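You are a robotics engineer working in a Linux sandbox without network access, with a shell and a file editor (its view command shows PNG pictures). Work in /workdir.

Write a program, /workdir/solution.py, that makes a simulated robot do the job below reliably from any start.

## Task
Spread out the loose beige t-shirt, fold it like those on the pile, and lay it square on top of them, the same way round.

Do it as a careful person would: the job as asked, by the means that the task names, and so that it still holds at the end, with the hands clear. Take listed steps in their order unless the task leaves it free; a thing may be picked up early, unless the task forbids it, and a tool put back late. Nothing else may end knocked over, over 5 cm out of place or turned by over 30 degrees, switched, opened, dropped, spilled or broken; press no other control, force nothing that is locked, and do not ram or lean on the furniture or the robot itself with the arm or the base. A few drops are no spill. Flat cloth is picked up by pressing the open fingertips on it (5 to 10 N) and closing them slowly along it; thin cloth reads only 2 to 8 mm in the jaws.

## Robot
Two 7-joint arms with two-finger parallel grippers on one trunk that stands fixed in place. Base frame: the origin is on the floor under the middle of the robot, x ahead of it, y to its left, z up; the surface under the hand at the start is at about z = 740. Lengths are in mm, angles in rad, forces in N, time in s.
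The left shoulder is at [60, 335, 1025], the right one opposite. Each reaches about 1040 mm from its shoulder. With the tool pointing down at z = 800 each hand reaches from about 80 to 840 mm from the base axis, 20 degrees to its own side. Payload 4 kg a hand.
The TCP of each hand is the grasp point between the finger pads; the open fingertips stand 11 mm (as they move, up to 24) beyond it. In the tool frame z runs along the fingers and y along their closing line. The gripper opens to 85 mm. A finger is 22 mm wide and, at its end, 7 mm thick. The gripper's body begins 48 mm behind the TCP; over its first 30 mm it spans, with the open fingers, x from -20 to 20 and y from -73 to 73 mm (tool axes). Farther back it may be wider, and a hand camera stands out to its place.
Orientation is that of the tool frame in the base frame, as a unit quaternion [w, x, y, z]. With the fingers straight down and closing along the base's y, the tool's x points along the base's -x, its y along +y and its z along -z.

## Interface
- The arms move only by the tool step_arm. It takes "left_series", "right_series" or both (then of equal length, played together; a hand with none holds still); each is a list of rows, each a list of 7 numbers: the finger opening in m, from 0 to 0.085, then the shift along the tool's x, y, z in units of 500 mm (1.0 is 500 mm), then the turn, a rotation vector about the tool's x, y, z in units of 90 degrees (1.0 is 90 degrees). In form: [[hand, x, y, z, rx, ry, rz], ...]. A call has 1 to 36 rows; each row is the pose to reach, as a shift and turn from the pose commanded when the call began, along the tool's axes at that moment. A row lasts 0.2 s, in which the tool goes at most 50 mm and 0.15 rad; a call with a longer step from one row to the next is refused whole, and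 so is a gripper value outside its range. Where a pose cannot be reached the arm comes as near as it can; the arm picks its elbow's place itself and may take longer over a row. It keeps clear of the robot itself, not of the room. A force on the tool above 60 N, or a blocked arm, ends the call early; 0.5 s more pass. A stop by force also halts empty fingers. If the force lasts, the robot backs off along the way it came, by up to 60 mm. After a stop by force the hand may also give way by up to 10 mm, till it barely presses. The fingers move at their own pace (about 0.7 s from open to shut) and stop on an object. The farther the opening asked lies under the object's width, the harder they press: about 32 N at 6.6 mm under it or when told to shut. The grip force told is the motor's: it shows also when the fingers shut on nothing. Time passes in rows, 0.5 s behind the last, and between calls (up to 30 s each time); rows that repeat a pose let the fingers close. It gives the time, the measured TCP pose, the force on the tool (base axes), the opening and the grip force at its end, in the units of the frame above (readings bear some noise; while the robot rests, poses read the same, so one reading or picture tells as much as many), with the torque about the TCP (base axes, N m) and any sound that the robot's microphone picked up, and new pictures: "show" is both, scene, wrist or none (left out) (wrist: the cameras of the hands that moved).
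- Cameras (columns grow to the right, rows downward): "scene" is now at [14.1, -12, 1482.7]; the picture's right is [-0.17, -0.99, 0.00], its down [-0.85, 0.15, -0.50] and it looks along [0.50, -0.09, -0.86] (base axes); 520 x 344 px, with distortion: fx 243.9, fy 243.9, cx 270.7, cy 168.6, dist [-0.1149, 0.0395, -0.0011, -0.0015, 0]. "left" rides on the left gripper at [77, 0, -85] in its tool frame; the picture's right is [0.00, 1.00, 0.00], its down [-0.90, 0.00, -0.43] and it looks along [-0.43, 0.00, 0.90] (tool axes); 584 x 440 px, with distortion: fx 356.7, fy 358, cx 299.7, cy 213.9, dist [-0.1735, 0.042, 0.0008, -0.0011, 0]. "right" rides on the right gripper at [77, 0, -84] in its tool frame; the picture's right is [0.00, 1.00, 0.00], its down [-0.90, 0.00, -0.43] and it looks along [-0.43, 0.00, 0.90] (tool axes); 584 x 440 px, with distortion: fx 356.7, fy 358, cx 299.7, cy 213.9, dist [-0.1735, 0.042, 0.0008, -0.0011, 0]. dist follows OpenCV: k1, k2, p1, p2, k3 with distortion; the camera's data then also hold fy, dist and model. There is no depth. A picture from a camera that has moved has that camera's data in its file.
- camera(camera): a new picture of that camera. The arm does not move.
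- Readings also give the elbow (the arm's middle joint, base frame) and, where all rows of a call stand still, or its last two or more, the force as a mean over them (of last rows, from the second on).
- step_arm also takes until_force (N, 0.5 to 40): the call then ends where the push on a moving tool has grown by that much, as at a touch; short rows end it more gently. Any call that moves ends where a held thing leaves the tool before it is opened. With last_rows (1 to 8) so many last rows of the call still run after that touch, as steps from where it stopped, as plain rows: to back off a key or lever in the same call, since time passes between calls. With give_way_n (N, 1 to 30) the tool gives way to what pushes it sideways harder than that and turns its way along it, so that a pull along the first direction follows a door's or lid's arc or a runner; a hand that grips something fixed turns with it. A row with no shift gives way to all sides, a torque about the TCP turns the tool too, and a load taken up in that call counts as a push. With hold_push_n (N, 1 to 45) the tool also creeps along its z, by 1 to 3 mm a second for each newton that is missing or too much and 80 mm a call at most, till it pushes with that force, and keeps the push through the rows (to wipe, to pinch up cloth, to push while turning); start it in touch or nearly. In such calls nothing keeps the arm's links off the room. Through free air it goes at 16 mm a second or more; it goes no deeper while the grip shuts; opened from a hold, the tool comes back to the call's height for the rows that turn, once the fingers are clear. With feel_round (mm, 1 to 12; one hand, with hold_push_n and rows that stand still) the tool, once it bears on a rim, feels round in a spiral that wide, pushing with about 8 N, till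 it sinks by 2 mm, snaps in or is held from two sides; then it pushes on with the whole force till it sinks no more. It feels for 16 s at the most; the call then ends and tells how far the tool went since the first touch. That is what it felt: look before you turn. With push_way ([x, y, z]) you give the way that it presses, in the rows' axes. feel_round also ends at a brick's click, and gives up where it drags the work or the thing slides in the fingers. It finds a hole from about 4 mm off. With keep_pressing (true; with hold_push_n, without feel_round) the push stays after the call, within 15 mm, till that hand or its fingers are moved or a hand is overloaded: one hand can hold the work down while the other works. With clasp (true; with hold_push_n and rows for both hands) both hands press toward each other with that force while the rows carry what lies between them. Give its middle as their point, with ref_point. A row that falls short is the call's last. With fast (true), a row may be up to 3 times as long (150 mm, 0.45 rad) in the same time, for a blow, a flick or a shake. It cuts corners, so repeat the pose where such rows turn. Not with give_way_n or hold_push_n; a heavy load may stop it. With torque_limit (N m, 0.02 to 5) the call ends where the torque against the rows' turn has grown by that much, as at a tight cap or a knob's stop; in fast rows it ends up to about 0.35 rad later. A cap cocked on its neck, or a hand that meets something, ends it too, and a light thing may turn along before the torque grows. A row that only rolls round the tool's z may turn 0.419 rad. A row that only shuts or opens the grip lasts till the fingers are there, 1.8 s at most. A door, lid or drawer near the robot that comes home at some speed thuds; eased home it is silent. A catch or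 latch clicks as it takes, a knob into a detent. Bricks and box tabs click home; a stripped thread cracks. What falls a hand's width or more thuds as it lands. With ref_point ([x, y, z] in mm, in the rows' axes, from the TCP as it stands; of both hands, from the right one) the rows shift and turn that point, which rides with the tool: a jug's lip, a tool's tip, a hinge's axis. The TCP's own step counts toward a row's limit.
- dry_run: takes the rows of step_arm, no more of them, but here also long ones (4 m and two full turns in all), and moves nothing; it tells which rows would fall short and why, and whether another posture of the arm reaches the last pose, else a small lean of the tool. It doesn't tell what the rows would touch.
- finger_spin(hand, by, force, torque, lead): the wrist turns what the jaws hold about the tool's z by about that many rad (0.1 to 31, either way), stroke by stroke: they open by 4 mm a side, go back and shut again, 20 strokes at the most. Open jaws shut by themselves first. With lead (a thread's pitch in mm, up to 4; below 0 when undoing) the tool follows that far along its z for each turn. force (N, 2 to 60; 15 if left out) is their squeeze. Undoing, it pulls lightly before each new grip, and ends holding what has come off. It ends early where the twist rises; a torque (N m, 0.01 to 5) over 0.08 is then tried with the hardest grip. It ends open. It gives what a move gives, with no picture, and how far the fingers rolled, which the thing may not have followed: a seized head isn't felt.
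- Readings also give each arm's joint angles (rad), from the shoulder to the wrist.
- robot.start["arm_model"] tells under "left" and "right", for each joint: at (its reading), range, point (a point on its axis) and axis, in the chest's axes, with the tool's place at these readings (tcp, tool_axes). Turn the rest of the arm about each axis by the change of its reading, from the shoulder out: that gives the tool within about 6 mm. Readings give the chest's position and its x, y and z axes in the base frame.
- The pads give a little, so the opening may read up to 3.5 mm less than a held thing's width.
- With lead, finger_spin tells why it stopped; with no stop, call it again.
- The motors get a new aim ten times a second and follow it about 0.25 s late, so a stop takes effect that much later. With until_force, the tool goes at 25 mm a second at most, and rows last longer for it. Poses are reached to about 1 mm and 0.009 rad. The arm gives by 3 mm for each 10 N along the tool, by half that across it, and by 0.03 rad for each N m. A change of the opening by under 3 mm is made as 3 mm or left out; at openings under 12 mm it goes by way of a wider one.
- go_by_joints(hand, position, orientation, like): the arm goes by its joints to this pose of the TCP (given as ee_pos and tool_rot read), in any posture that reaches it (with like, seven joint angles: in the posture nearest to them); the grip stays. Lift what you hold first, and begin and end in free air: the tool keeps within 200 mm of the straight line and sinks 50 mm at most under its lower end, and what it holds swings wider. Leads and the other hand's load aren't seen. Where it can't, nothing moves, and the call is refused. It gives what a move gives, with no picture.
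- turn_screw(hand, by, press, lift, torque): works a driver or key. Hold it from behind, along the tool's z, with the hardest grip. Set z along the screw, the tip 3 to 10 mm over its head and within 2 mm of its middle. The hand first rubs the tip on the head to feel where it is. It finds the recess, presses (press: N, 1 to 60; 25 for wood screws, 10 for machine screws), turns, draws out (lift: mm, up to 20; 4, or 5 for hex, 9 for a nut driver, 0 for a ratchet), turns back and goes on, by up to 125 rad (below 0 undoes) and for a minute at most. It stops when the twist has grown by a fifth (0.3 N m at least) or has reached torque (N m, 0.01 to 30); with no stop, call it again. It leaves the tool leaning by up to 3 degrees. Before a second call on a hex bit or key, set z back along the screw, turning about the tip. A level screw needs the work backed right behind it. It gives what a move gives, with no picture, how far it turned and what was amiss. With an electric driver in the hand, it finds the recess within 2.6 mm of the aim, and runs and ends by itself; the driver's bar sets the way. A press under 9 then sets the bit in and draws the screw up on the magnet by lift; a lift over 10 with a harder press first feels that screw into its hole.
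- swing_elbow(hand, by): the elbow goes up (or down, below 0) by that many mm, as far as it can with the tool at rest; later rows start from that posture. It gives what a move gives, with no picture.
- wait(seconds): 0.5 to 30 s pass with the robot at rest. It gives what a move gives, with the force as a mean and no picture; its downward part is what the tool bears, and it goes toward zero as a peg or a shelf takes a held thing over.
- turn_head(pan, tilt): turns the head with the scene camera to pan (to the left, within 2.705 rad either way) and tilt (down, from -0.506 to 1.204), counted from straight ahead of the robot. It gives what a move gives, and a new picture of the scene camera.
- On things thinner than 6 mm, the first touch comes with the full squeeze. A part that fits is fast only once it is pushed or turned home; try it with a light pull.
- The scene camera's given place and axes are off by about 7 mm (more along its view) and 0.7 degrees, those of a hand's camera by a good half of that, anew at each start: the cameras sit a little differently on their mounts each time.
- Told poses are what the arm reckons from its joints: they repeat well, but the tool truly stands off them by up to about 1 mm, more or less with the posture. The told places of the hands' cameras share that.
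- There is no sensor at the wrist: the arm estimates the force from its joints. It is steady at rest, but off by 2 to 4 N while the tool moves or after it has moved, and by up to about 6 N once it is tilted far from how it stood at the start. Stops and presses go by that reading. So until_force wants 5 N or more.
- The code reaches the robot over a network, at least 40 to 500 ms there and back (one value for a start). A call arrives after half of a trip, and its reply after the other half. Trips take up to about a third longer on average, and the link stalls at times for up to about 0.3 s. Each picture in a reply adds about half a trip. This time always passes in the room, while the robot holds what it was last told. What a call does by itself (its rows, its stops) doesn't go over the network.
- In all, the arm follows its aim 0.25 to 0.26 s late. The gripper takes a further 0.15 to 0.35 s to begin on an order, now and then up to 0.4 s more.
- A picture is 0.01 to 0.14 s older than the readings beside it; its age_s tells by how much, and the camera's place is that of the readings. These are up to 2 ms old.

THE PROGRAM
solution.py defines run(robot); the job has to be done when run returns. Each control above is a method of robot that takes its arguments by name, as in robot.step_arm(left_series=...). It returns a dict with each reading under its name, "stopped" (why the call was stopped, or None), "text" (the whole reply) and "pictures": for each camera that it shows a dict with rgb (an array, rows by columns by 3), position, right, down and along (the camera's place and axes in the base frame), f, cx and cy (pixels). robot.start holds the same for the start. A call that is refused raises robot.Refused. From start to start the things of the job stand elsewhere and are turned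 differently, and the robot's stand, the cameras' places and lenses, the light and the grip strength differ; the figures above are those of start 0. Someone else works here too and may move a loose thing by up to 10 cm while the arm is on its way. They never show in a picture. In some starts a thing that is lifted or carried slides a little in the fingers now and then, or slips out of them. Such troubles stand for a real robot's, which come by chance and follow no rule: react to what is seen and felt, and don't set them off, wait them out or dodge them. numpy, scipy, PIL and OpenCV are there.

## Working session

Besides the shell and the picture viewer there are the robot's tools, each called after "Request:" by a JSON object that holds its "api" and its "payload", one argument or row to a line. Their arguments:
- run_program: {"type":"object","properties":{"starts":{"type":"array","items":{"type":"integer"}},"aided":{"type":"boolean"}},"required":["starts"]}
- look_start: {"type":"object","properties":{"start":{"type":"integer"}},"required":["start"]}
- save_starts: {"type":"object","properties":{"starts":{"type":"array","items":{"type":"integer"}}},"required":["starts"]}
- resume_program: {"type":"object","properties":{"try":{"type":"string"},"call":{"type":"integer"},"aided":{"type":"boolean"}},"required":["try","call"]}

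Start 0 reads:
t: 0.0
left_ee_pos: [524.2, 146.4, 994.0]
left_tool_rot: [0.001, -0.001, 1.0, 0.0]
left_force: [0.0, 0.0, 0.0]
left_moment: [0.0, 0.0, 0.0]
left_finger_gap: 85.1
left_gripper_force: 0.0
left_joint angles: [0.077, 0.545, -0.503, 1.365, 0.264, 1.295, 2.552]
left_elbow: [275.1, 320.3, 1386.2]
right_ee_pos: [464.6, -282.4, 1026.0]
right_tool_rot: [0.0, 0.0, 1.0, 0.0]
right_force: [0.0, 0.0, 0.0]
right_moment: [0.0, 0.0, 0.0]
right_finger_gap: 85.1
right_gripper_force: 0.1
right_joint angles: [-0.721, 0.674, -1.468, 1.595, 0.672, 1.487, 2.356]
right_elbow: [246.0, -508.2, 1358.0]
chest position: [0.1, -0.0, 1024.6]
chest axes: [[1.0, 0.0004, 0.0], [-0.0004, 1.0, 0.0], [0.0, 0.0, 1.0]]
head pan, tilt: [-0.169, 1.042]
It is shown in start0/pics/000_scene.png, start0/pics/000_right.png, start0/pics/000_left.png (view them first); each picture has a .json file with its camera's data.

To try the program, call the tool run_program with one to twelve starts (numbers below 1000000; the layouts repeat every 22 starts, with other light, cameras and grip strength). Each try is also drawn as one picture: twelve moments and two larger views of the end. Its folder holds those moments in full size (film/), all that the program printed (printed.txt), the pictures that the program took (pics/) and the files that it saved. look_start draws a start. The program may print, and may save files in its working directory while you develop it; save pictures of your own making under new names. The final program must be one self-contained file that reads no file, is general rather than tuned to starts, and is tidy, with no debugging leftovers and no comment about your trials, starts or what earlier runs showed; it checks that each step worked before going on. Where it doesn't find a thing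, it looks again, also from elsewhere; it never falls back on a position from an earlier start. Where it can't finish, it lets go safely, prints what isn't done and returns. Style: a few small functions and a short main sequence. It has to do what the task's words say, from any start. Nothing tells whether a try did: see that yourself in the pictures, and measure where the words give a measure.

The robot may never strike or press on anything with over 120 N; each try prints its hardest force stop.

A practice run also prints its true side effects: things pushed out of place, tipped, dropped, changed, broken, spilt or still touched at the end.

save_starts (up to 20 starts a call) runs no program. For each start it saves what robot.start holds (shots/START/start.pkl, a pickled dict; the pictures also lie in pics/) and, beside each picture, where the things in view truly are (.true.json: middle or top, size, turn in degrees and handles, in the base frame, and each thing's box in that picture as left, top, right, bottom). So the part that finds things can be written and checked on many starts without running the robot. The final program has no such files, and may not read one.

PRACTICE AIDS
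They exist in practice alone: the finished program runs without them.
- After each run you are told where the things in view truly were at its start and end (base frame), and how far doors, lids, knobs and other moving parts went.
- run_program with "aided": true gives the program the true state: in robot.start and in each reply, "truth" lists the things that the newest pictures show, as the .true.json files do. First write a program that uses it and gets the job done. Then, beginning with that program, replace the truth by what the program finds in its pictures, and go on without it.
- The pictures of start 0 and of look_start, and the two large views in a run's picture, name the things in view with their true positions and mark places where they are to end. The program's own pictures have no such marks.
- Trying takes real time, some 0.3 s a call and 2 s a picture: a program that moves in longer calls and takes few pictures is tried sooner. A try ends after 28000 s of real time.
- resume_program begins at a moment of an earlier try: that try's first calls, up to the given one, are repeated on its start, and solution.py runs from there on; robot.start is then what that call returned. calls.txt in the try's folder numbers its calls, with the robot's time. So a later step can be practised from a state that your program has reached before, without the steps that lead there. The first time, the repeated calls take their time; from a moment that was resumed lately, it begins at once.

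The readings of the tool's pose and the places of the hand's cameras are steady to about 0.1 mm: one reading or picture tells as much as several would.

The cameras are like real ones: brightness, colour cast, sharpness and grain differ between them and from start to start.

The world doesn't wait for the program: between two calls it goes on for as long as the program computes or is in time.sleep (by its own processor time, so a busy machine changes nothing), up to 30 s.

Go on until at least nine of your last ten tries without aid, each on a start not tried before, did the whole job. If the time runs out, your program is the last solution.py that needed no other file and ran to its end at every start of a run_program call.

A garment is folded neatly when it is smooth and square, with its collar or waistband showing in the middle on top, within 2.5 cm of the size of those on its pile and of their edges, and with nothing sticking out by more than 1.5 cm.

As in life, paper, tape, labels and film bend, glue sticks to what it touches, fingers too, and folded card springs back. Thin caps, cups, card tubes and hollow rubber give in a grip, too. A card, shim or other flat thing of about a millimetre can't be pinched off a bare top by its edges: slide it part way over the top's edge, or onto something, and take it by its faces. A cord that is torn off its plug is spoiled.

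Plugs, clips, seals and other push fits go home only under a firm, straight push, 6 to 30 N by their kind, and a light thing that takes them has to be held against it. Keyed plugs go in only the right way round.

```bash
cd /workdir; ls -laR . | head -50; cat start0/pics/*.json; nproc; free -g; python3 -V; pip list 2>/dev/null
```

```text
.:
total 16
drwxr-xr-x  4 agent agent 4096 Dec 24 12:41 .
drwxr-xr-x 22 root  root  4096 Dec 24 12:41 ..
drwxr-xr-x  2 agent agent 4096 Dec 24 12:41 pics
drwxr-xr-x  3 agent agent 4096 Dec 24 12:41 start0

./pics:
total 8
drwxr-xr-x 2 agent agent 4096 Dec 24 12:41 .
drwxr-xr-x 4 agent agent 4096 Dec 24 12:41 ..

./start0:
total 12
drwxr-xr-x 3 agent agent 4096 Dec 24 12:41 .
drwxr-xr-x 4 agent agent 4096 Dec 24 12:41 ..
drwxr-xr-x 2 agent agent 4096 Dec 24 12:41 pics

./start0/pics:
total 920
drwxr-xr-x 2 agent agent   4096 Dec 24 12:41 .
drwxr-xr-x 3 agent agent   4096 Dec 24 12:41 ..
-rw-r--r-- 1 agent agent    271 Jan  1  1970 000_left.json
-rw-r--r-- 1 agent agent 335400 Jan  1  1970 000_left.png
-rw-r--r-- 1 agent agent    271 Jan  1  1970 000_right.json
-rw-r--r-- 1 agent agent 321841 Jan  1  1970 000_right.png
-rw-r--r-- 1 agent agent    276 Jan  1  1970 000_scene.json
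-rw-r--r-- 1 agent agent 258872 Jan  1  1970 000_scene.png
{"position": [447.1, 146.1, 1079.9], "right": [-0.0006, 1.0, 0.0002], "down": [0.9011, 0.0005, 0.4337], "along": [0.4337, 0.0004, -0.9011], "f": 356.7, "cx": 299.7, "cy": 213.9, "fy": 358.0, "dist": [-0.1735, 0.042, 0.0008, -0.0011, 0], "model": "radial", "age_s": 0.028}{"position": [387.1, -283.2, 1111.1], "right": [-0.0003, 1.0, 0.0011], "down": [0.902, -0.0003, 0.4318], "along": [0.4318, 0.0011, -0.902], "f": 356.7, "cx": 299.7, "cy": 213.9, "fy": 358.0, "dist": [-0.1735, 0.042, 0.0008, -0.0011, 0], "model": "radial", "age_s": 0.027}{"position": [14.1, -12.0, 1482.7], "right": [-0.1686, -0.9857, 0.0], "down": [-0.8509, 0.1455, -0.5048], "along": [0.4976, -0.0851, -0.8632], "f": 243.9, "cx": 270.7, "cy": 168.6, "fy": 243.9, "dist": [-0.1149, 0.0395, -0.0011, -0.0015, 0], "model": "radial", "age_s": 0.026}2
               total        used        free      shared  buff/cache   available
Mem:               3           0           3           0           0           3
Swap:              0           0           0
Python 3.13.15
```

View /workdir/start0/pics/000_scene.png

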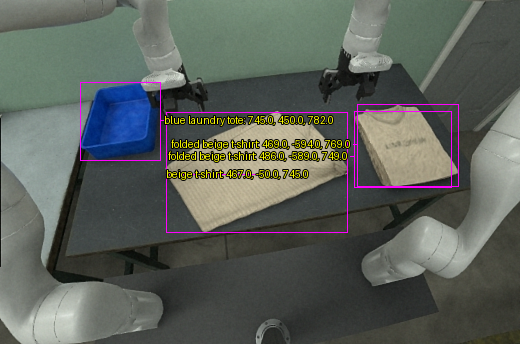

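View /workdir/start0/pics/000_left.png

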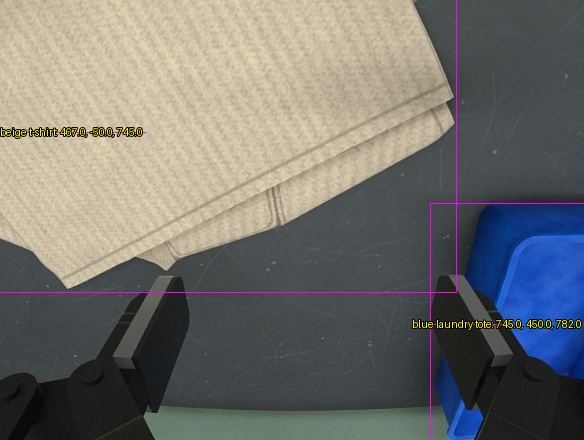

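View /workdir/start0/pics/000_right.png

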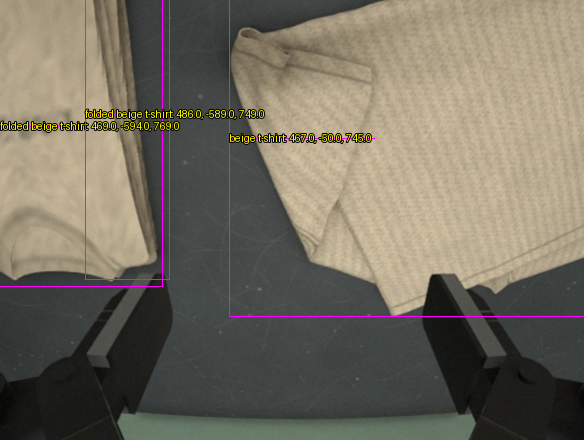

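Request:
{"api": "save_starts", "payload": {
  "starts": [0,1,2,3,4,5,6,7,8,9,10,11]
}}

```text
shots/0: start.pkl, pics/000_scene.true.json, pics/000_right.true.json, pics/000_left.true.json
shots/1: start.pkl, pics/000_scene.true.json, pics/000_right.true.json, pics/000_left.true.json
shots/2: start.pkl, pics/000_scene.true.json, pics/000_right.true.json, pics/000_left.true.json
shots/3: start.pkl, pics/000_scene.true.json, pics/000_right.true.json, pics/000_left.true.json
shots/4: start.pkl, pics/000_scene.true.json, pics/000_right.true.json, pics/000_left.true.json
shots/5: start.pkl, pics/000_scene.true.json, pics/000_right.true.json, pics/000_left.true.json
shots/6: start.pkl, pics/000_scene.true.json, pics/000_right.true.json, pics/000_left.true.json
shots/7: start.pkl, pics/000_scene.true.json, pics/000_right.true.json, pics/000_left.true.json
shots/8: start.pkl, pics/000_scene.true.json, pics/000_right.true.json, pics/000_left.true.json
shots/9: start.pkl, pics/000_scene.true.json, pics/000_right.true.json, pics/000_left.true.json
shots/10: start.pkl, pics/000_scene.true.json, pics/000_right.true.json, pics/000_left.true.json
shots/11: start.pkl, pics/000_scene.true.json, pics/000_right.true.json, pics/000_left.true.json
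```

Request:
{"api": "look_start", "payload": {
  "start": 1
}}

```text
t: 0.0
left_ee_pos: [518.8, 353.0, 978.8]
left_tool_rot: [0.0, 0.001, 1.0, 0.0]
left_force: [0.0, 0.0, 0.0]
left_moment: [0.0, 0.0, 0.0]
left_finger_gap: 85.1
left_gripper_force: 0.1
left_joint angles: [0.429, 0.473, 0.731, 1.574, -0.33, 1.222, -2.779]
left_elbow: [240.1, 255.1, 1398.1]
right_ee_pos: [528.3, -126.9, 998.4]
right_tool_rot: [0.0, 0.001, 1.0, -0.002]
right_force: [0.0, 0.0, 0.0]
right_moment: [0.0, 0.0, 0.0]
right_finger_gap: 85.1
right_gripper_force: 0.1
right_joint angles: [0.07, 0.59, -0.602, 1.306, 0.332, 1.346, 2.475]
right_elbow: [290.9, -319.9, 1376.9]
chest position: [-0.0, 0.2, 1025.0]
chest axes: [[1.0, 0.0, 0.0], [0.0, 1.0, 0.0], [0.0, 0.0, 1.0]]
head pan, tilt: [0.305, 1.056]
pictures: runs/002_start1/pics/000_scene.png, runs/002_start1/pics/000_right.png, runs/002_start1/pics/000_left.png
```

```bash
cd /workdir; ls shots/0 shots/0/pics; cat shots/0/pics/000_scene.true.json; echo; python3 -c "
import pickle
d=pickle.load(open('shots/0/start.pkl','rb'))
for k,v in d.items():
    if k=='pictures':
        for c,p in v.items(): print(c,{a:(b if a!='rgb' else b.shape) for a,b in p.items()})
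    else: print(k,v)
"; python3 -c "
import numpy,scipy,cv2,PIL;print(numpy.__version__,scipy.__version__,cv2.__version__,PIL.__version__)"; python3 -c "import matplotlib"; python3 -c "import mujoco"; which gcc g++ cc
```

```text
shots/0:
pics
start.pkl

shots/0/pics:
000_left.json
000_left.png
000_left.true.json
000_right.json
000_right.png
000_right.true.json
000_scene.json
000_scene.png
000_scene.true.json
{"time_s": 0.0, "things": [{"name": "beige t-shirt", "centre": [467.0, -50.0, 745.0], "corners": [[258.0, 163.0, 753.0], [379.0, -339.0, 759.0], [712.0, -157.0, 742.0], [511.0, 290.0, 742.0]], "top_z": 774.0, "own_corners": [[486.0, 284.0, 748.0], [712.0, -157.0, 742.0], [431.0, -213.0, 752.0], [531.0, 272.0, 741.0]], "lies_open": 0.54, "neck": [656.0, -93.0, 742.0], "box": [166, 112, 347, 232]}, {"name": "folded beige t-shirt", "centre": [469.0, -594.0, 769.0], "size": [286.0, 372.0, 20.0], "yaw": -89.0, "tilt": 0, "foot_top_z": [760.0, 779.0], "box": [357, 104, 458, 186]}, {"name": "folded beige t-shirt", "centre": [486.0, -589.0, 749.0], "size": [286.0, 372.0, 20.0], "yaw": -91.0, "tilt": 0, "foot_top_z": [736.0, 762.0], "box": [354, 111, 451, 187]}, {"name": "blue laundry tote", "centre": [745.0, 450.0, 782.0], "size": [300.0, 230.0, 85.0], "yaw": 0.0, "tilt": 0, "foot_top_z": [740.0, 825.0], "box": [80, 82, 160, 160]}]}
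stopped None
text t: 0.0
left_ee_pos: [524.2, 146.4, 994.0]
left_tool_rot: [0.001, -0.001, 1.0, 0.0]
left_force: [0.0, 0.0, 0.0]
left_moment: [0.0, 0.0, 0.0]
left_finger_gap: 85.1
left_gripper_force: 0.0
left_joint angles: [0.077, 0.545, -0.503, 1.365, 0.264, 1.295, 2.552]
left_elbow: [275.1, 320.3, 1386.2]
right_ee_pos: [464.6, -282.4, 1026.0]
right_tool_rot: [0.0, 0.0, 1.0, 0.0]
right_force: [0.0, 0.0, 0.0]
right_moment: [0.0, 0.0, 0.0]
right_finger_gap: 85.1
right_gripper_force: 0.1
right_joint angles: [-0.721, 0.674, -1.468, 1.595, 0.672, 1.487, 2.356]
right_elbow: [246.0, -508.2, 1358.0]
chest position: [0.1, -0.0, 1024.6]
chest axes: [[1.0, 0.0004, 0.0], [-0.0004, 1.0, 0.0], [0.0, 0.0, 1.0]]
head pan, tilt: [-0.169, 1.042]
t 0.0
left_ee_pos [524.2, 146.4, 994.0]
left_tool_rot [0.001, -0.001, 1.0, 0.0]
left_force [0.0, 0.0, 0.0]
left_moment [0.0, 0.0, 0.0]
left_finger_gap 85.1
left_gripper_force 0.0
left_joint angles [0.077, 0.545, -0.503, 1.365, 0.264, 1.295, 2.552]
left_elbow [275.1, 320.3, 1386.2]
right_ee_pos [464.6, -282.4, 1026.0]
right_tool_rot [0.0, 0.0, 1.0, 0.0]
right_force [0.0, 0.0, 0.0]
right_moment [0.0, 0.0, 0.0]
right_finger_gap 85.1
right_gripper_force 0.1
right_joint angles [-0.721, 0.674, -1.468, 1.595, 0.672, 1.487, 2.356]
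right_elbow [246.0, -508.2, 1358.0]
chest position [0.1, -0.0, 1024.6]
chest axes [[1.0, 0.0004, 0.0], [-0.0004, 1.0, 0.0], [0.0, 0.0, 1.0]]
head pan, tilt [-0.169, 1.042]
scene {'position': array([  14.1,  -12. , 1482.7]), 'right': array([-0.1686, -0.9857,  0.    ]), 'down': array([-0.8509,  0.1455, -0.5048]), 'along': array([ 0.4976, -0.0851, -0.8632]), 'f': 243.9, 'cx': 270.7, 'cy': 168.6, 'fy': 243.9, 'dist': array([-0.1149,  0.0395, -0.0011, -0.0015,  0.    ]), 'model': 'radial', 'age_s': 0.026, 'rgb': (344, 520, 3)}
right {'position': array([ 387.1, -283.2, 1111.1]), 'right': array([-3.0e-04,  1.0e+00,  1.1e-03]), 'down': array([ 9.020e-01, -3.000e-04,  4.318e-01]), 'along': array([ 0.4318,  0.0011, -0.902 ]), 'f': 356.7, 'cx': 299.7, 'cy': 213.9, 'fy': 358.0, 'dist': array([-0.1735,  0.042 ,  0.0008, -0.0011,  0.    ]), 'model': 'radial', 'age_s': 0.027, 'rgb': (440, 584, 3)}
left {'position': array([ 447.1,  146.1, 1079.9]), 'right': array([-6.e-04,  1.e+00,  2.e-04]), 'down': array([9.011e-01, 5.000e-04, 4.337e-01]), 'along': array([ 4.337e-01,  4.000e-04, -9.011e-01]), 'f': 356.7, 'cx': 299.7, 'cy': 213.9, 'fy': 358.0, 'dist': array([-0.1735,  0.042 ,  0.0008, -0.0011,  0.    ]), 'model': 'radial', 'age_s': 0.028, 'rgb': (440, 584, 3)}
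arm_model {'left': {'at': [0.07592, 0.54367, -0.503, 1.36572, 0.2632, 1.29573, 2.55237], 'range': [[-3.05433, 3.05433], [-2.19911, 2.19911], [-3.05433, 3.05433], [0.03491, 2.53073], [-3.05433, 3.05433], [-2.04204, 2.04204], [-3.05433, 3.05433]], 'point': [[60.0, 330.0, -128.4], [60.4, 335.4, 0.0], [169.4, 333.5, 180.0], [274.9, 319.8, 361.7], [438.8, 203.1, 307.1], [523.6, 146.4, 278.6], [523.9, 146.2, 111.1]], 'axis': [[0.0, 0.0, -1.0], [0.0759, 0.9971, 0.0], [0.5158, -0.0393, 0.8558], [0.4778, 0.8423, -0.2494], [0.8012, -0.5343, -0.2694], [0.5551, 0.8318, 0.0012], [0.0026, -0.0003, -1.0]], 'slides': [False, False, False, False, False, False, False], 'tcp': [524.3, 146.1, -30.9], 'tool_axes': [[-1.0, -0.0007, -0.0026], [-0.0007, 1.0, -0.0003], [0.0026, -0.0003, -1.0]]}, 'right': {'at': [-0.72082, 0.67335, -1.46817, 1.59541, 0.67195, 1.48685, 2.35637], 'range': [[-3.05433, 3.05433], [-2.19911, 2.19911], [-3.05433, 3.05433], [0.03491, 2.53073], [-3.05433, 3.05433], [-2.04204, 2.04204], [-3.05433, 3.05433]], 'point': [[60.0, -330.0, -128.4], [56.5, -334.0, 0.0], [150.8, -425.4, 164.5], [246.1, -508.2, 332.9], [389.7, -357.7, 319.5], [464.3, -282.9, 310.7], [464.2, -282.7, 143.2]], 'axis': [[0.0, 0.0, 1.0], [0.66, 0.7513, 0.0], [-0.4685, 0.4116, -0.7817], [-0.5166, 0.5902, 0.6203], [-0.7049, -0.7044, 0.0832], [-0.7068, 0.7074, 0.0], [-0.0005, -0.0005, 1.0]], 'slides': [False, False, False, False, False, False, False], 'tcp': [464.3, -282.6, 1.2], 'tool_axes': [[-1.0, 0.0001, -0.0005], [0.0001, 1.0, 0.0005], [0.0005, 0.0005, -1.0]]}}
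2.3.5 1.16.1 4.12.0 12.3.0Traceback (most recent call last):
  File "<string>", line 1, in <module>
    import matplotlib
ModuleNotFoundError: No module named 'matplotlib'
which: no gcc in (/usr/local/sbin:/usr/local/bin:/usr/sbin:/usr/bin:/sbin:/bin)
which: no g++ in (/usr/local/sbin:/usr/local/bin:/usr/sbin:/usr/bin:/sbin:/bin)
which: no cc in (/usr/local/sbin:/usr/local/bin:/usr/sbin:/usr/bin:/sbin:/bin)
```

Request:
{"api": "save_starts", "payload": {
  "starts": [12,13,14,15,16,17,18,19,20,21]
}}

```text
shots/12: start.pkl, pics/000_scene.true.json, pics/000_right.true.json, pics/000_left.true.json
shots/13: start.pkl, pics/000_scene.true.json, pics/000_right.true.json, pics/000_left.true.json
shots/14: start.pkl, pics/000_scene.true.json, pics/000_right.true.json, pics/000_left.true.json
shots/15: start.pkl, pics/000_scene.true.json, pics/000_right.true.json, pics/000_left.true.json
shots/16: start.pkl, pics/000_scene.true.json, pics/000_right.true.json, pics/000_left.true.json
shots/17: start.pkl, pics/000_scene.true.json, pics/000_right.true.json, pics/000_left.true.json
shots/18: start.pkl, pics/000_scene.true.json, pics/000_right.true.json, pics/000_left.true.json
shots/19: start.pkl, pics/000_scene.true.json, pics/000_right.true.json, pics/000_left.true.json
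shots/20: start.pkl, pics/000_scene.true.json, pics/000_right.true.json, pics/000_left.true.json
shots/21: start.pkl, pics/000_scene.true.json, pics/000_right.true.json, pics/000_left.true.json
```

```bash
cd /workdir; python3 -c "
import importlib.metadata as m
print(sorted((d.metadata['Name'],d.version) for d in m.distributions()))"
cat > mont.py <<'E'
import pickle,cv2,numpy as np,json
for g in range(2):
    ims=[]
    for s in range(g*12,g*12+12):
        try: d=pickle.load(open(f'shots/{s}/start.pkl','rb'))
        except: ims.append(np.zeros((344,520,3),np.uint8)); continue
        im=d['pictures']['scene']['rgb'][:,:,::-1].copy()
        cv2.putText(im,str(s),(5,25),0,0.9,(0,0,255),2)
        ims.append(im)
    cv2.imwrite(f'pics/m{g}.png',np.vstack([np.hstack(ims[i*3:i*3+3]) for i in range(4)]))
for s in range(22):
    t=json.load(open(f'shots/{s}/pics/000_scene.true.json'))
    print('==',s)
    for th in t['things']:
        th.pop('box');print('  ',th)
E
python3 mont.py
```

```text
[('PyOpenGL', '3.1.10'), ('absl-py', '2.2.2'), ('etils', '1.12.0'), ('fsspec', '2024.12.0'), ('glfw', '2.10.0'), ('importlib_resources', '6.4.4'), ('mujoco', '3.10.0'), ('numpy', '2.3.5'), ('opencv-python-headless', '4.12.0.88'), ('pillow', '12.3.0'), ('scipy', '1.16.1'), ('typing_extensions', '4.15.0'), ('zipp', '3.21.0')]
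== 0
   {'name': 'beige t-shirt', 'centre': [467.0, -50.0, 745.0], 'corners': [[258.0, 163.0, 753.0], [379.0, -339.0, 759.0], [712.0, -157.0, 742.0], [511.0, 290.0, 742.0]], 'top_z': 774.0, 'own_corners': [[486.0, 284.0, 748.0], [712.0, -157.0, 742.0], [431.0, -213.0, 752.0], [531.0, 272.0, 741.0]], 'lies_open': 0.54, 'neck': [656.0, -93.0, 742.0]}
   {'name': 'folded beige t-shirt', 'centre': [469.0, -594.0, 769.0], 'size': [286.0, 372.0, 20.0], 'yaw': -89.0, 'tilt': 0, 'foot_top_z': [760.0, 779.0]}
   {'name': 'folded beige t-shirt', 'centre': [486.0, -589.0, 749.0], 'size': [286.0, 372.0, 20.0], 'yaw': -91.0, 'tilt': 0, 'foot_top_z': [736.0, 762.0]}
   {'name': 'blue laundry tote', 'centre': [745.0, 450.0, 782.0], 'size': [300.0, 230.0, 85.0], 'yaw': 0.0, 'tilt': 0, 'foot_top_z': [740.0, 825.0]}
== 1
   {'name': 'beige t-shirt', 'centre': [452.0, 79.0, 745.0], 'corners': [[234.0, 283.0, 753.0], [376.0, -213.0, 759.0], [702.0, -18.0, 742.0], [481.0, 421.0, 742.0]], 'top_z': 774.0, 'own_corners': [[456.0, 414.0, 748.0], [702.0, -18.0, 742.0], [423.0, -85.0, 752.0], [502.0, 403.0, 741.0]], 'lies_open': 0.54, 'neck': [643.0, 45.0, 742.0]}
   {'name': 'blue laundry tote', 'centre': [695.0, 600.0, 782.0], 'size': [300.0, 230.0, 85.0], 'yaw': 0.0, 'tilt': 0, 'foot_top_z': [740.0, 825.0]}
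   {'name': 'folded beige t-shirt', 'centre': [419.0, -444.0, 769.0], 'size': [286.0, 372.0, 20.0], 'yaw': -89.0, 'tilt': 0, 'foot_top_z': [760.0, 779.0]}
   {'name': 'folded beige t-shirt', 'centre': [436.0, -439.0, 749.0], 'size': [286.0, 372.0, 20.0], 'yaw': -91.0, 'tilt': 0, 'foot_top_z': [736.0, 762.0]}
== 2
   {'name': 'beige t-shirt', 'centre': [466.0, 31.0, 745.0], 'corners': [[233.0, 218.0, 753.0], [410.0, -265.0, 762.0], [722.0, -46.0, 742.0], [469.0, 374.0, 742.0]], 'top_z': 774.0, 'own_corners': [[445.0, 365.0, 748.0], [722.0, -46.0, 742.0], [449.0, -135.0, 752.0], [491.0, 358.0, 741.0]], 'lies_open': 0.54, 'neck': [658.0, 11.0, 742.0]}
   {'name': 'folded beige t-shirt', 'centre': [419.0, -494.0, 769.0], 'size': [286.0, 372.0, 20.0], 'yaw': -89.0, 'tilt': 0, 'foot_top_z': [760.0, 779.0]}
== 3
   {'name': 'beige t-shirt', 'centre': [502.0, 20.0, 745.0], 'corners': [[294.0, 234.0, 753.0], [412.0, -268.0, 759.0], [747.0, -88.0, 742.0], [547.0, 360.0, 742.0]], 'top_z': 774.0, 'own_corners': [[522.0, 354.0, 748.0], [747.0, -88.0, 742.0], [465.0, -143.0, 752.0], [567.0, 342.0, 741.0]], 'lies_open': 0.54, 'neck': [691.0, -23.0, 742.0]}
   {'name': 'folded beige t-shirt', 'centre': [469.0, -494.0, 769.0], 'size': [286.0, 372.0, 20.0], 'yaw': -89.0, 'tilt': 0, 'foot_top_z': [760.0, 779.0]}
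   {'name': 'folded beige t-shirt', 'centre': [486.0, -489.0, 749.0], 'size': [286.0, 372.0, 20.0], 'yaw': -91.0, 'tilt': 0, 'foot_top_z': [736.0, 762.0]}
== 4
   {'name': 'beige t-shirt', 'centre': [511.0, 1.0, 745.0], 'corners': [[299.0, 210.0, 753.0], [426.0, -288.0, 762.0], [759.0, -102.0, 742.0], [550.0, 342.0, 742.0]], 'top_z': 774.0, 'own_corners': [[524.0, 335.0, 748.0], [759.0, -102.0, 742.0], [478.0, -163.0, 752.0], [570.0, 324.0, 741.0]], 'lies_open': 0.54, 'neck': [701.0, -38.0, 742.0]}
   {'name': 'folded beige t-shirt', 'centre': [419.0, -494.0, 769.0], 'size': [286.0, 372.0, 20.0], 'yaw': -89.0, 'tilt': 0, 'foot_top_z': [760.0, 779.0]}
   {'name': 'folded beige t-shirt', 'centre': [436.0, -489.0, 749.0], 'size': [286.0, 372.0, 20.0], 'yaw': -91.0, 'tilt': 0, 'foot_top_z': [736.0, 762.0]}
== 5
   {'name': 'beige t-shirt', 'centre': [422.0, 51.0, 745.0], 'corners': [[207.0, 258.0, 753.0], [334.0, -237.0, 766.0], [670.0, -50.0, 742.0], [456.0, 392.0, 742.0]], 'top_z': 774.0, 'own_corners': [[431.0, 385.0, 748.0], [670.0, -50.0, 742.0], [390.0, -114.0, 752.0], [477.0, 374.0, 741.0]], 'lies_open': 0.54, 'neck': [612.0, 13.0, 742.0]}
== 6
   {'name': 'beige t-shirt', 'centre': [465.0, 42.0, 745.0], 'corners': [[253.0, 252.0, 753.0], [379.0, -247.0, 762.0], [712.0, -62.0, 742.0], [504.0, 383.0, 742.0]], 'top_z': 774.0, 'own_corners': [[479.0, 376.0, 748.0], [712.0, -62.0, 742.0], [432.0, -122.0, 752.0], [524.0, 364.0, 741.0]], 'lies_open': 0.54, 'neck': [655.0, 2.0, 742.0]}
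   {'name': 'folded beige t-shirt', 'centre': [419.0, -494.0, 769.0], 'size': [286.0, 372.0, 20.0], 'yaw': -89.0, 'tilt': 0, 'foot_top_z': [760.0, 779.0]}
   {'name': 'folded beige t-shirt', 'centre': [436.0, -489.0, 749.0], 'size': [286.0, 372.0, 20.0], 'yaw': -91.0, 'tilt': 0, 'foot_top_z': [736.0, 762.0]}
== 7
   {'name': 'beige t-shirt', 'centre': [485.0, 54.0, 745.0], 'corners': [[295.0, 284.0, 753.0], [371.0, -225.0, 762.0], [721.0, -74.0, 742.0], [558.0, 389.0, 742.0]], 'top_z': 774.0, 'own_corners': [[532.0, 385.0, 748.0], [721.0, -74.0, 742.0], [436.0, -106.0, 752.0], [576.0, 369.0, 741.0]], 'lies_open': 0.54, 'neck': [670.0, -5.0, 742.0]}
   {'name': 'folded beige t-shirt', 'centre': [419.0, -494.0, 769.0], 'size': [286.0, 372.0, 20.0], 'yaw': -89.0, 'tilt': 0, 'foot_top_z': [760.0, 779.0]}
   {'name': 'folded beige t-shirt', 'centre': [436.0, -489.0, 749.0], 'size': [286.0, 372.0, 20.0], 'yaw': -91.0, 'tilt': 0, 'foot_top_z': [736.0, 762.0]}
== 8
   {'name': 'beige t-shirt', 'centre': [439.0, 9.0, 745.0], 'corners': [[240.0, 231.0, 753.0], [336.0, -274.0, 762.0], [680.0, -109.0, 742.0], [498.0, 347.0, 742.0]], 'top_z': 774.0, 'own_corners': [[472.0, 342.0, 748.0], [680.0, -109.0, 742.0], [396.0, -152.0, 752.0], [517.0, 327.0, 741.0]], 'lies_open': 0.54, 'neck': [626.0, -42.0, 742.0]}
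   {'name': 'folded beige t-shirt', 'centre': [419.0, -494.0, 769.0], 'size': [286.0, 372.0, 20.0], 'yaw': -89.0, 'tilt': 0, 'foot_top_z': [760.0, 779.0]}
   {'name': 'folded beige t-shirt', 'centre': [436.0, -489.0, 749.0], 'size': [286.0, 372.0, 20.0], 'yaw': -91.0, 'tilt': 0, 'foot_top_z': [736.0, 762.0]}
== 9
   {'name': 'beige t-shirt', 'centre': [461.0, 156.0, 745.0], 'corners': [[251.0, 368.0, 753.0], [374.0, -133.0, 759.0], [707.0, 50.0, 742.0], [504.0, 497.0, 742.0]], 'top_z': 774.0, 'own_corners': [[478.0, 490.0, 748.0], [707.0, 50.0, 742.0], [426.0, -7.0, 752.0], [523.0, 478.0, 741.0]], 'lies_open': 0.54, 'neck': [650.0, 114.0, 742.0]}
   {'name': 'blue laundry tote', 'centre': [695.0, 650.0, 782.0], 'size': [300.0, 230.0, 85.0], 'yaw': 0.0, 'tilt': 0, 'foot_top_z': [740.0, 825.0]}
   {'name': 'folded beige t-shirt', 'centre': [419.0, -394.0, 769.0], 'size': [286.0, 372.0, 20.0], 'yaw': -89.0, 'tilt': 0, 'foot_top_z': [760.0, 779.0]}
   {'name': 'folded beige t-shirt', 'centre': [436.0, -389.0, 749.0], 'size': [286.0, 372.0, 20.0], 'yaw': -91.0, 'tilt': 0, 'foot_top_z': [736.0, 762.0]}
== 10
   {'name': 'beige t-shirt', 'centre': [464.0, 48.0, 745.0], 'corners': [[292.0, 291.0, 753.0], [331.0, -223.0, 759.0], [689.0, -97.0, 742.0], [562.0, 377.0, 742.0]], 'top_z': 774.0, 'own_corners': [[535.0, 375.0, 748.0], [689.0, -97.0, 742.0], [402.0, -107.0, 752.0], [578.0, 355.0, 741.0]], 'lies_open': 0.54, 'neck': [644.0, -24.0, 742.0]}
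   {'name': 'folded beige t-shirt', 'centre': [419.0, -494.0, 769.0], 'size': [286.0, 372.0, 20.0], 'yaw': -89.0, 'tilt': 0, 'foot_top_z': [760.0, 779.0]}
   {'name': 'folded beige t-shirt', 'centre': [436.0, -489.0, 749.0], 'size': [286.0, 372.0, 20.0], 'yaw': -91.0, 'tilt': 0, 'foot_top_z': [736.0, 762.0]}
   {'name': 'blue laundry tote', 'centre': [695.0, 550.0, 782.0], 'size': [300.0, 230.0, 85.0], 'yaw': 0.0, 'tilt': 0, 'foot_top_z': [740.0, 825.0]}
== 11
   {'name': 'beige t-shirt', 'centre': [466.0, -101.0, 745.0], 'corners': [[259.0, 114.0, 753.0], [375.0, -389.0, 759.0], [711.0, -210.0, 742.0], [513.0, 239.0, 742.0]], 'top_z': 774.0, 'own_corners': [[487.0, 233.0, 748.0], [711.0, -210.0, 742.0], [429.0, -264.0, 752.0], [532.0, 220.0, 741.0]], 'lies_open': 0.54, 'neck': [655.0, -145.0, 742.0]}
   {'name': 'folded beige t-shirt', 'centre': [469.0, -594.0, 769.0], 'size': [286.0, 372.0, 20.0], 'yaw': -89.0, 'tilt': 0, 'foot_top_z': [760.0, 779.0]}
   {'name': 'folded beige t-shirt', 'centre': [486.0, -589.0, 749.0], 'size': [286.0, 372.0, 20.0], 'yaw': -91.0, 'tilt': 0, 'foot_top_z': [736.0, 762.0]}
== 12
   {'name': 'beige t-shirt', 'centre': [475.0, 16.0, 745.0], 'corners': [[269.0, 232.0, 753.0], [382.0, -271.0, 759.0], [719.0, -95.0, 742.0], [524.0, 356.0, 742.0]], 'top_z': 774.0, 'own_corners': [[498.0, 350.0, 748.0], [719.0, -95.0, 742.0], [436.0, -146.0, 752.0], [543.0, 337.0, 741.0]], 'lies_open': 0.54, 'neck': [663.0, -29.0, 742.0]}
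   {'name': 'folded beige t-shirt', 'centre': [419.0, -494.0, 769.0], 'size': [286.0, 372.0, 20.0], 'yaw': -89.0, 'tilt': 0, 'foot_top_z': [760.0, 779.0]}
   {'name': 'folded beige t-shirt', 'centre': [436.0, -489.0, 749.0], 'size': [286.0, 372.0, 20.0], 'yaw': -91.0, 'tilt': 0, 'foot_top_z': [736.0, 762.0]}
== 13
   {'name': 'beige t-shirt', 'centre': [508.0, -30.0, 745.0], 'corners': [[289.0, 173.0, 753.0], [434.0, -323.0, 759.0], [758.0, -125.0, 742.0], [536.0, 312.0, 742.0]], 'top_z': 774.0, 'own_corners': [[510.0, 305.0, 748.0], [758.0, -125.0, 742.0], [480.0, -195.0, 752.0], [556.0, 295.0, 741.0]], 'lies_open': 0.54, 'neck': [699.0, -63.0, 742.0]}
   {'name': 'folded beige t-shirt', 'centre': [419.0, -544.0, 769.0], 'size': [286.0, 372.0, 20.0], 'yaw': -89.0, 'tilt': 0, 'foot_top_z': [760.0, 779.0]}
   {'name': 'folded beige t-shirt', 'centre': [436.0, -539.0, 749.0], 'size': [286.0, 372.0, 20.0], 'yaw': -91.0, 'tilt': 0, 'foot_top_z': [736.0, 762.0]}
   {'name': 'blue laundry tote', 'centre': [695.0, 500.0, 782.0], 'size': [300.0, 230.0, 85.0], 'yaw': 0.0, 'tilt': 0, 'foot_top_z': [740.0, 825.0]}
== 14
   {'name': 'beige t-shirt', 'centre': [476.0, -42.0, 745.0], 'corners': [[253.0, 157.0, 753.0], [405.0, -335.0, 762.0], [728.0, -133.0, 742.0], [496.0, 301.0, 742.0]], 'top_z': 774.0, 'own_corners': [[471.0, 292.0, 748.0], [728.0, -133.0, 742.0], [451.0, -207.0, 752.0], [517.0, 283.0, 741.0]], 'lies_open': 0.54, 'neck': [667.0, -72.0, 742.0]}
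   {'name': 'folded beige t-shirt', 'centre': [419.0, -544.0, 769.0], 'size': [286.0, 372.0, 20.0], 'yaw': -89.0, 'tilt': 0, 'foot_top_z': [760.0, 779.0]}
   {'name': 'folded beige t-shirt', 'centre': [436.0, -539.0, 749.0], 'size': [286.0, 372.0, 20.0], 'yaw': -91.0, 'tilt': 0, 'foot_top_z': [736.0, 762.0]}
== 15
   {'name': 'beige t-shirt', 'centre': [480.0, 132.0, 745.0], 'corners': [[228.0, 291.0, 753.0], [453.0, -167.0, 766.0], [744.0, 83.0, 742.0], [445.0, 473.0, 742.0]], 'top_z': 774.0, 'own_corners': [[422.0, 461.0, 748.0], [744.0, 83.0, 742.0], [483.0, -35.0, 752.0], [469.0, 459.0, 741.0]], 'lies_open': 0.54, 'neck': [674.0, 134.0, 742.0]}
   {'name': 'blue laundry tote', 'centre': [695.0, 650.0, 782.0], 'size': [300.0, 230.0, 85.0], 'yaw': 0.0, 'tilt': 0, 'foot_top_z': [740.0, 825.0]}
   {'name': 'folded beige t-shirt', 'centre': [419.0, -394.0, 769.0], 'size': [286.0, 372.0, 20.0], 'yaw': -89.0, 'tilt': 0, 'foot_top_z': [760.0, 779.0]}
   {'name': 'folded beige t-shirt', 'centre': [436.0, -389.0, 749.0], 'size': [286.0, 372.0, 20.0], 'yaw': -91.0, 'tilt': 0, 'foot_top_z': [736.0, 762.0]}
== 16
   {'name': 'beige t-shirt', 'centre': [432.0, 19.0, 745.0], 'corners': [[219.0, 228.0, 753.0], [344.0, -269.0, 764.0], [679.0, -84.0, 742.0], [469.0, 360.0, 742.0]], 'top_z': 774.0, 'own_corners': [[444.0, 353.0, 748.0], [679.0, -84.0, 742.0], [398.0, -145.0, 752.0], [489.0, 341.0, 741.0]], 'lies_open': 0.54, 'neck': [621.0, -20.0, 742.0]}
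   {'name': 'blue laundry tote', 'centre': [695.0, 550.0, 782.0], 'size': [300.0, 230.0, 85.0], 'yaw': 0.0, 'tilt': 0, 'foot_top_z': [740.0, 825.0]}
== 17
   {'name': 'beige t-shirt', 'centre': [500.0, 26.0, 745.0], 'corners': [[290.0, 238.0, 753.0], [413.0, -263.0, 759.0], [746.0, -80.0, 742.0], [543.0, 366.0, 742.0]], 'top_z': 774.0, 'own_corners': [[517.0, 360.0, 748.0], [746.0, -80.0, 742.0], [465.0, -137.0, 752.0], [562.0, 348.0, 741.0]], 'lies_open': 0.54, 'neck': [689.0, -16.0, 742.0]}
== 18
   {'name': 'beige t-shirt', 'centre': [490.0, -95.0, 745.0], 'corners': [[285.0, 122.0, 753.0], [388.0, -378.0, 766.0], [733.0, -208.0, 742.0], [541.0, 244.0, 742.0]], 'top_z': 774.0, 'own_corners': [[515.0, 238.0, 748.0], [733.0, -208.0, 742.0], [450.0, -258.0, 752.0], [560.0, 225.0, 741.0]], 'lies_open': 0.54, 'neck': [678.0, -142.0, 742.0]}
   {'name': 'folded beige t-shirt', 'centre': [469.0, -594.0, 769.0], 'size': [286.0, 372.0, 20.0], 'yaw': -89.0, 'tilt': 0, 'foot_top_z': [760.0, 779.0]}
   {'name': 'folded beige t-shirt', 'centre': [486.0, -589.0, 749.0], 'size': [286.0, 372.0, 20.0], 'yaw': -91.0, 'tilt': 0, 'foot_top_z': [736.0, 762.0]}
== 19
   {'name': 'beige t-shirt', 'centre': [446.0, 62.0, 745.0], 'corners': [[232.0, 270.0, 753.0], [357.0, -225.0, 766.0], [693.0, -40.0, 742.0], [482.0, 403.0, 742.0]], 'top_z': 774.0, 'own_corners': [[457.0, 396.0, 748.0], [693.0, -40.0, 742.0], [413.0, -102.0, 752.0], [502.0, 385.0, 741.0]], 'lies_open': 0.54, 'neck': [635.0, 23.0, 742.0]}
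   {'name': 'folded beige t-shirt', 'centre': [419.0, -494.0, 769.0], 'size': [286.0, 372.0, 20.0], 'yaw': -89.0, 'tilt': 0, 'foot_top_z': [760.0, 779.0]}
   {'name': 'folded beige t-shirt', 'centre': [436.0, -489.0, 749.0], 'size': [286.0, 372.0, 20.0], 'yaw': -91.0, 'tilt': 0, 'foot_top_z': [736.0, 762.0]}
== 20
   {'name': 'beige t-shirt', 'centre': [491.0, -41.0, 745.0], 'corners': [[268.0, 157.0, 753.0], [420.0, -334.0, 762.0], [743.0, -131.0, 742.0], [511.0, 302.0, 742.0]], 'top_z': 774.0, 'own_corners': [[486.0, 293.0, 748.0], [743.0, -131.0, 742.0], [466.0, -206.0, 752.0], [532.0, 284.0, 741.0]], 'lies_open': 0.54, 'neck': [682.0, -70.0, 742.0]}
   {'name': 'folded beige t-shirt', 'centre': [419.0, -544.0, 769.0], 'size': [286.0, 372.0, 20.0], 'yaw': -89.0, 'tilt': 0, 'foot_top_z': [760.0, 779.0]}
   {'name': 'folded beige t-shirt', 'centre': [436.0, -539.0, 749.0], 'size': [286.0, 372.0, 20.0], 'yaw': -91.0, 'tilt': 0, 'foot_top_z': [736.0, 762.0]}
== 21
   {'name': 'beige t-shirt', 'centre': [448.0, 27.0, 745.0], 'corners': [[255.0, 255.0, 753.0], [332.0, -250.0, 766.0], [685.0, -98.0, 742.0], [516.0, 363.0, 742.0]], 'top_z': 774.0, 'own_corners': [[490.0, 359.0, 748.0], [685.0, -98.0, 742.0], [400.0, -133.0, 752.0], [534.0, 343.0, 741.0]], 'lies_open': 0.54, 'neck': [633.0, -29.0, 742.0]}
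   {'name': 'folded beige t-shirt', 'centre': [419.0, -494.0, 769.0], 'size': [286.0, 372.0, 20.0], 'yaw': -89.0, 'tilt': 0, 'foot_top_z': [760.0, 779.0]}
   {'name': 'folded beige t-shirt', 'centre': [436.0, -489.0, 749.0], 'size': [286.0, 372.0, 20.0], 'yaw': -91.0, 'tilt': 0, 'foot_top_z': [736.0, 762.0]}
```

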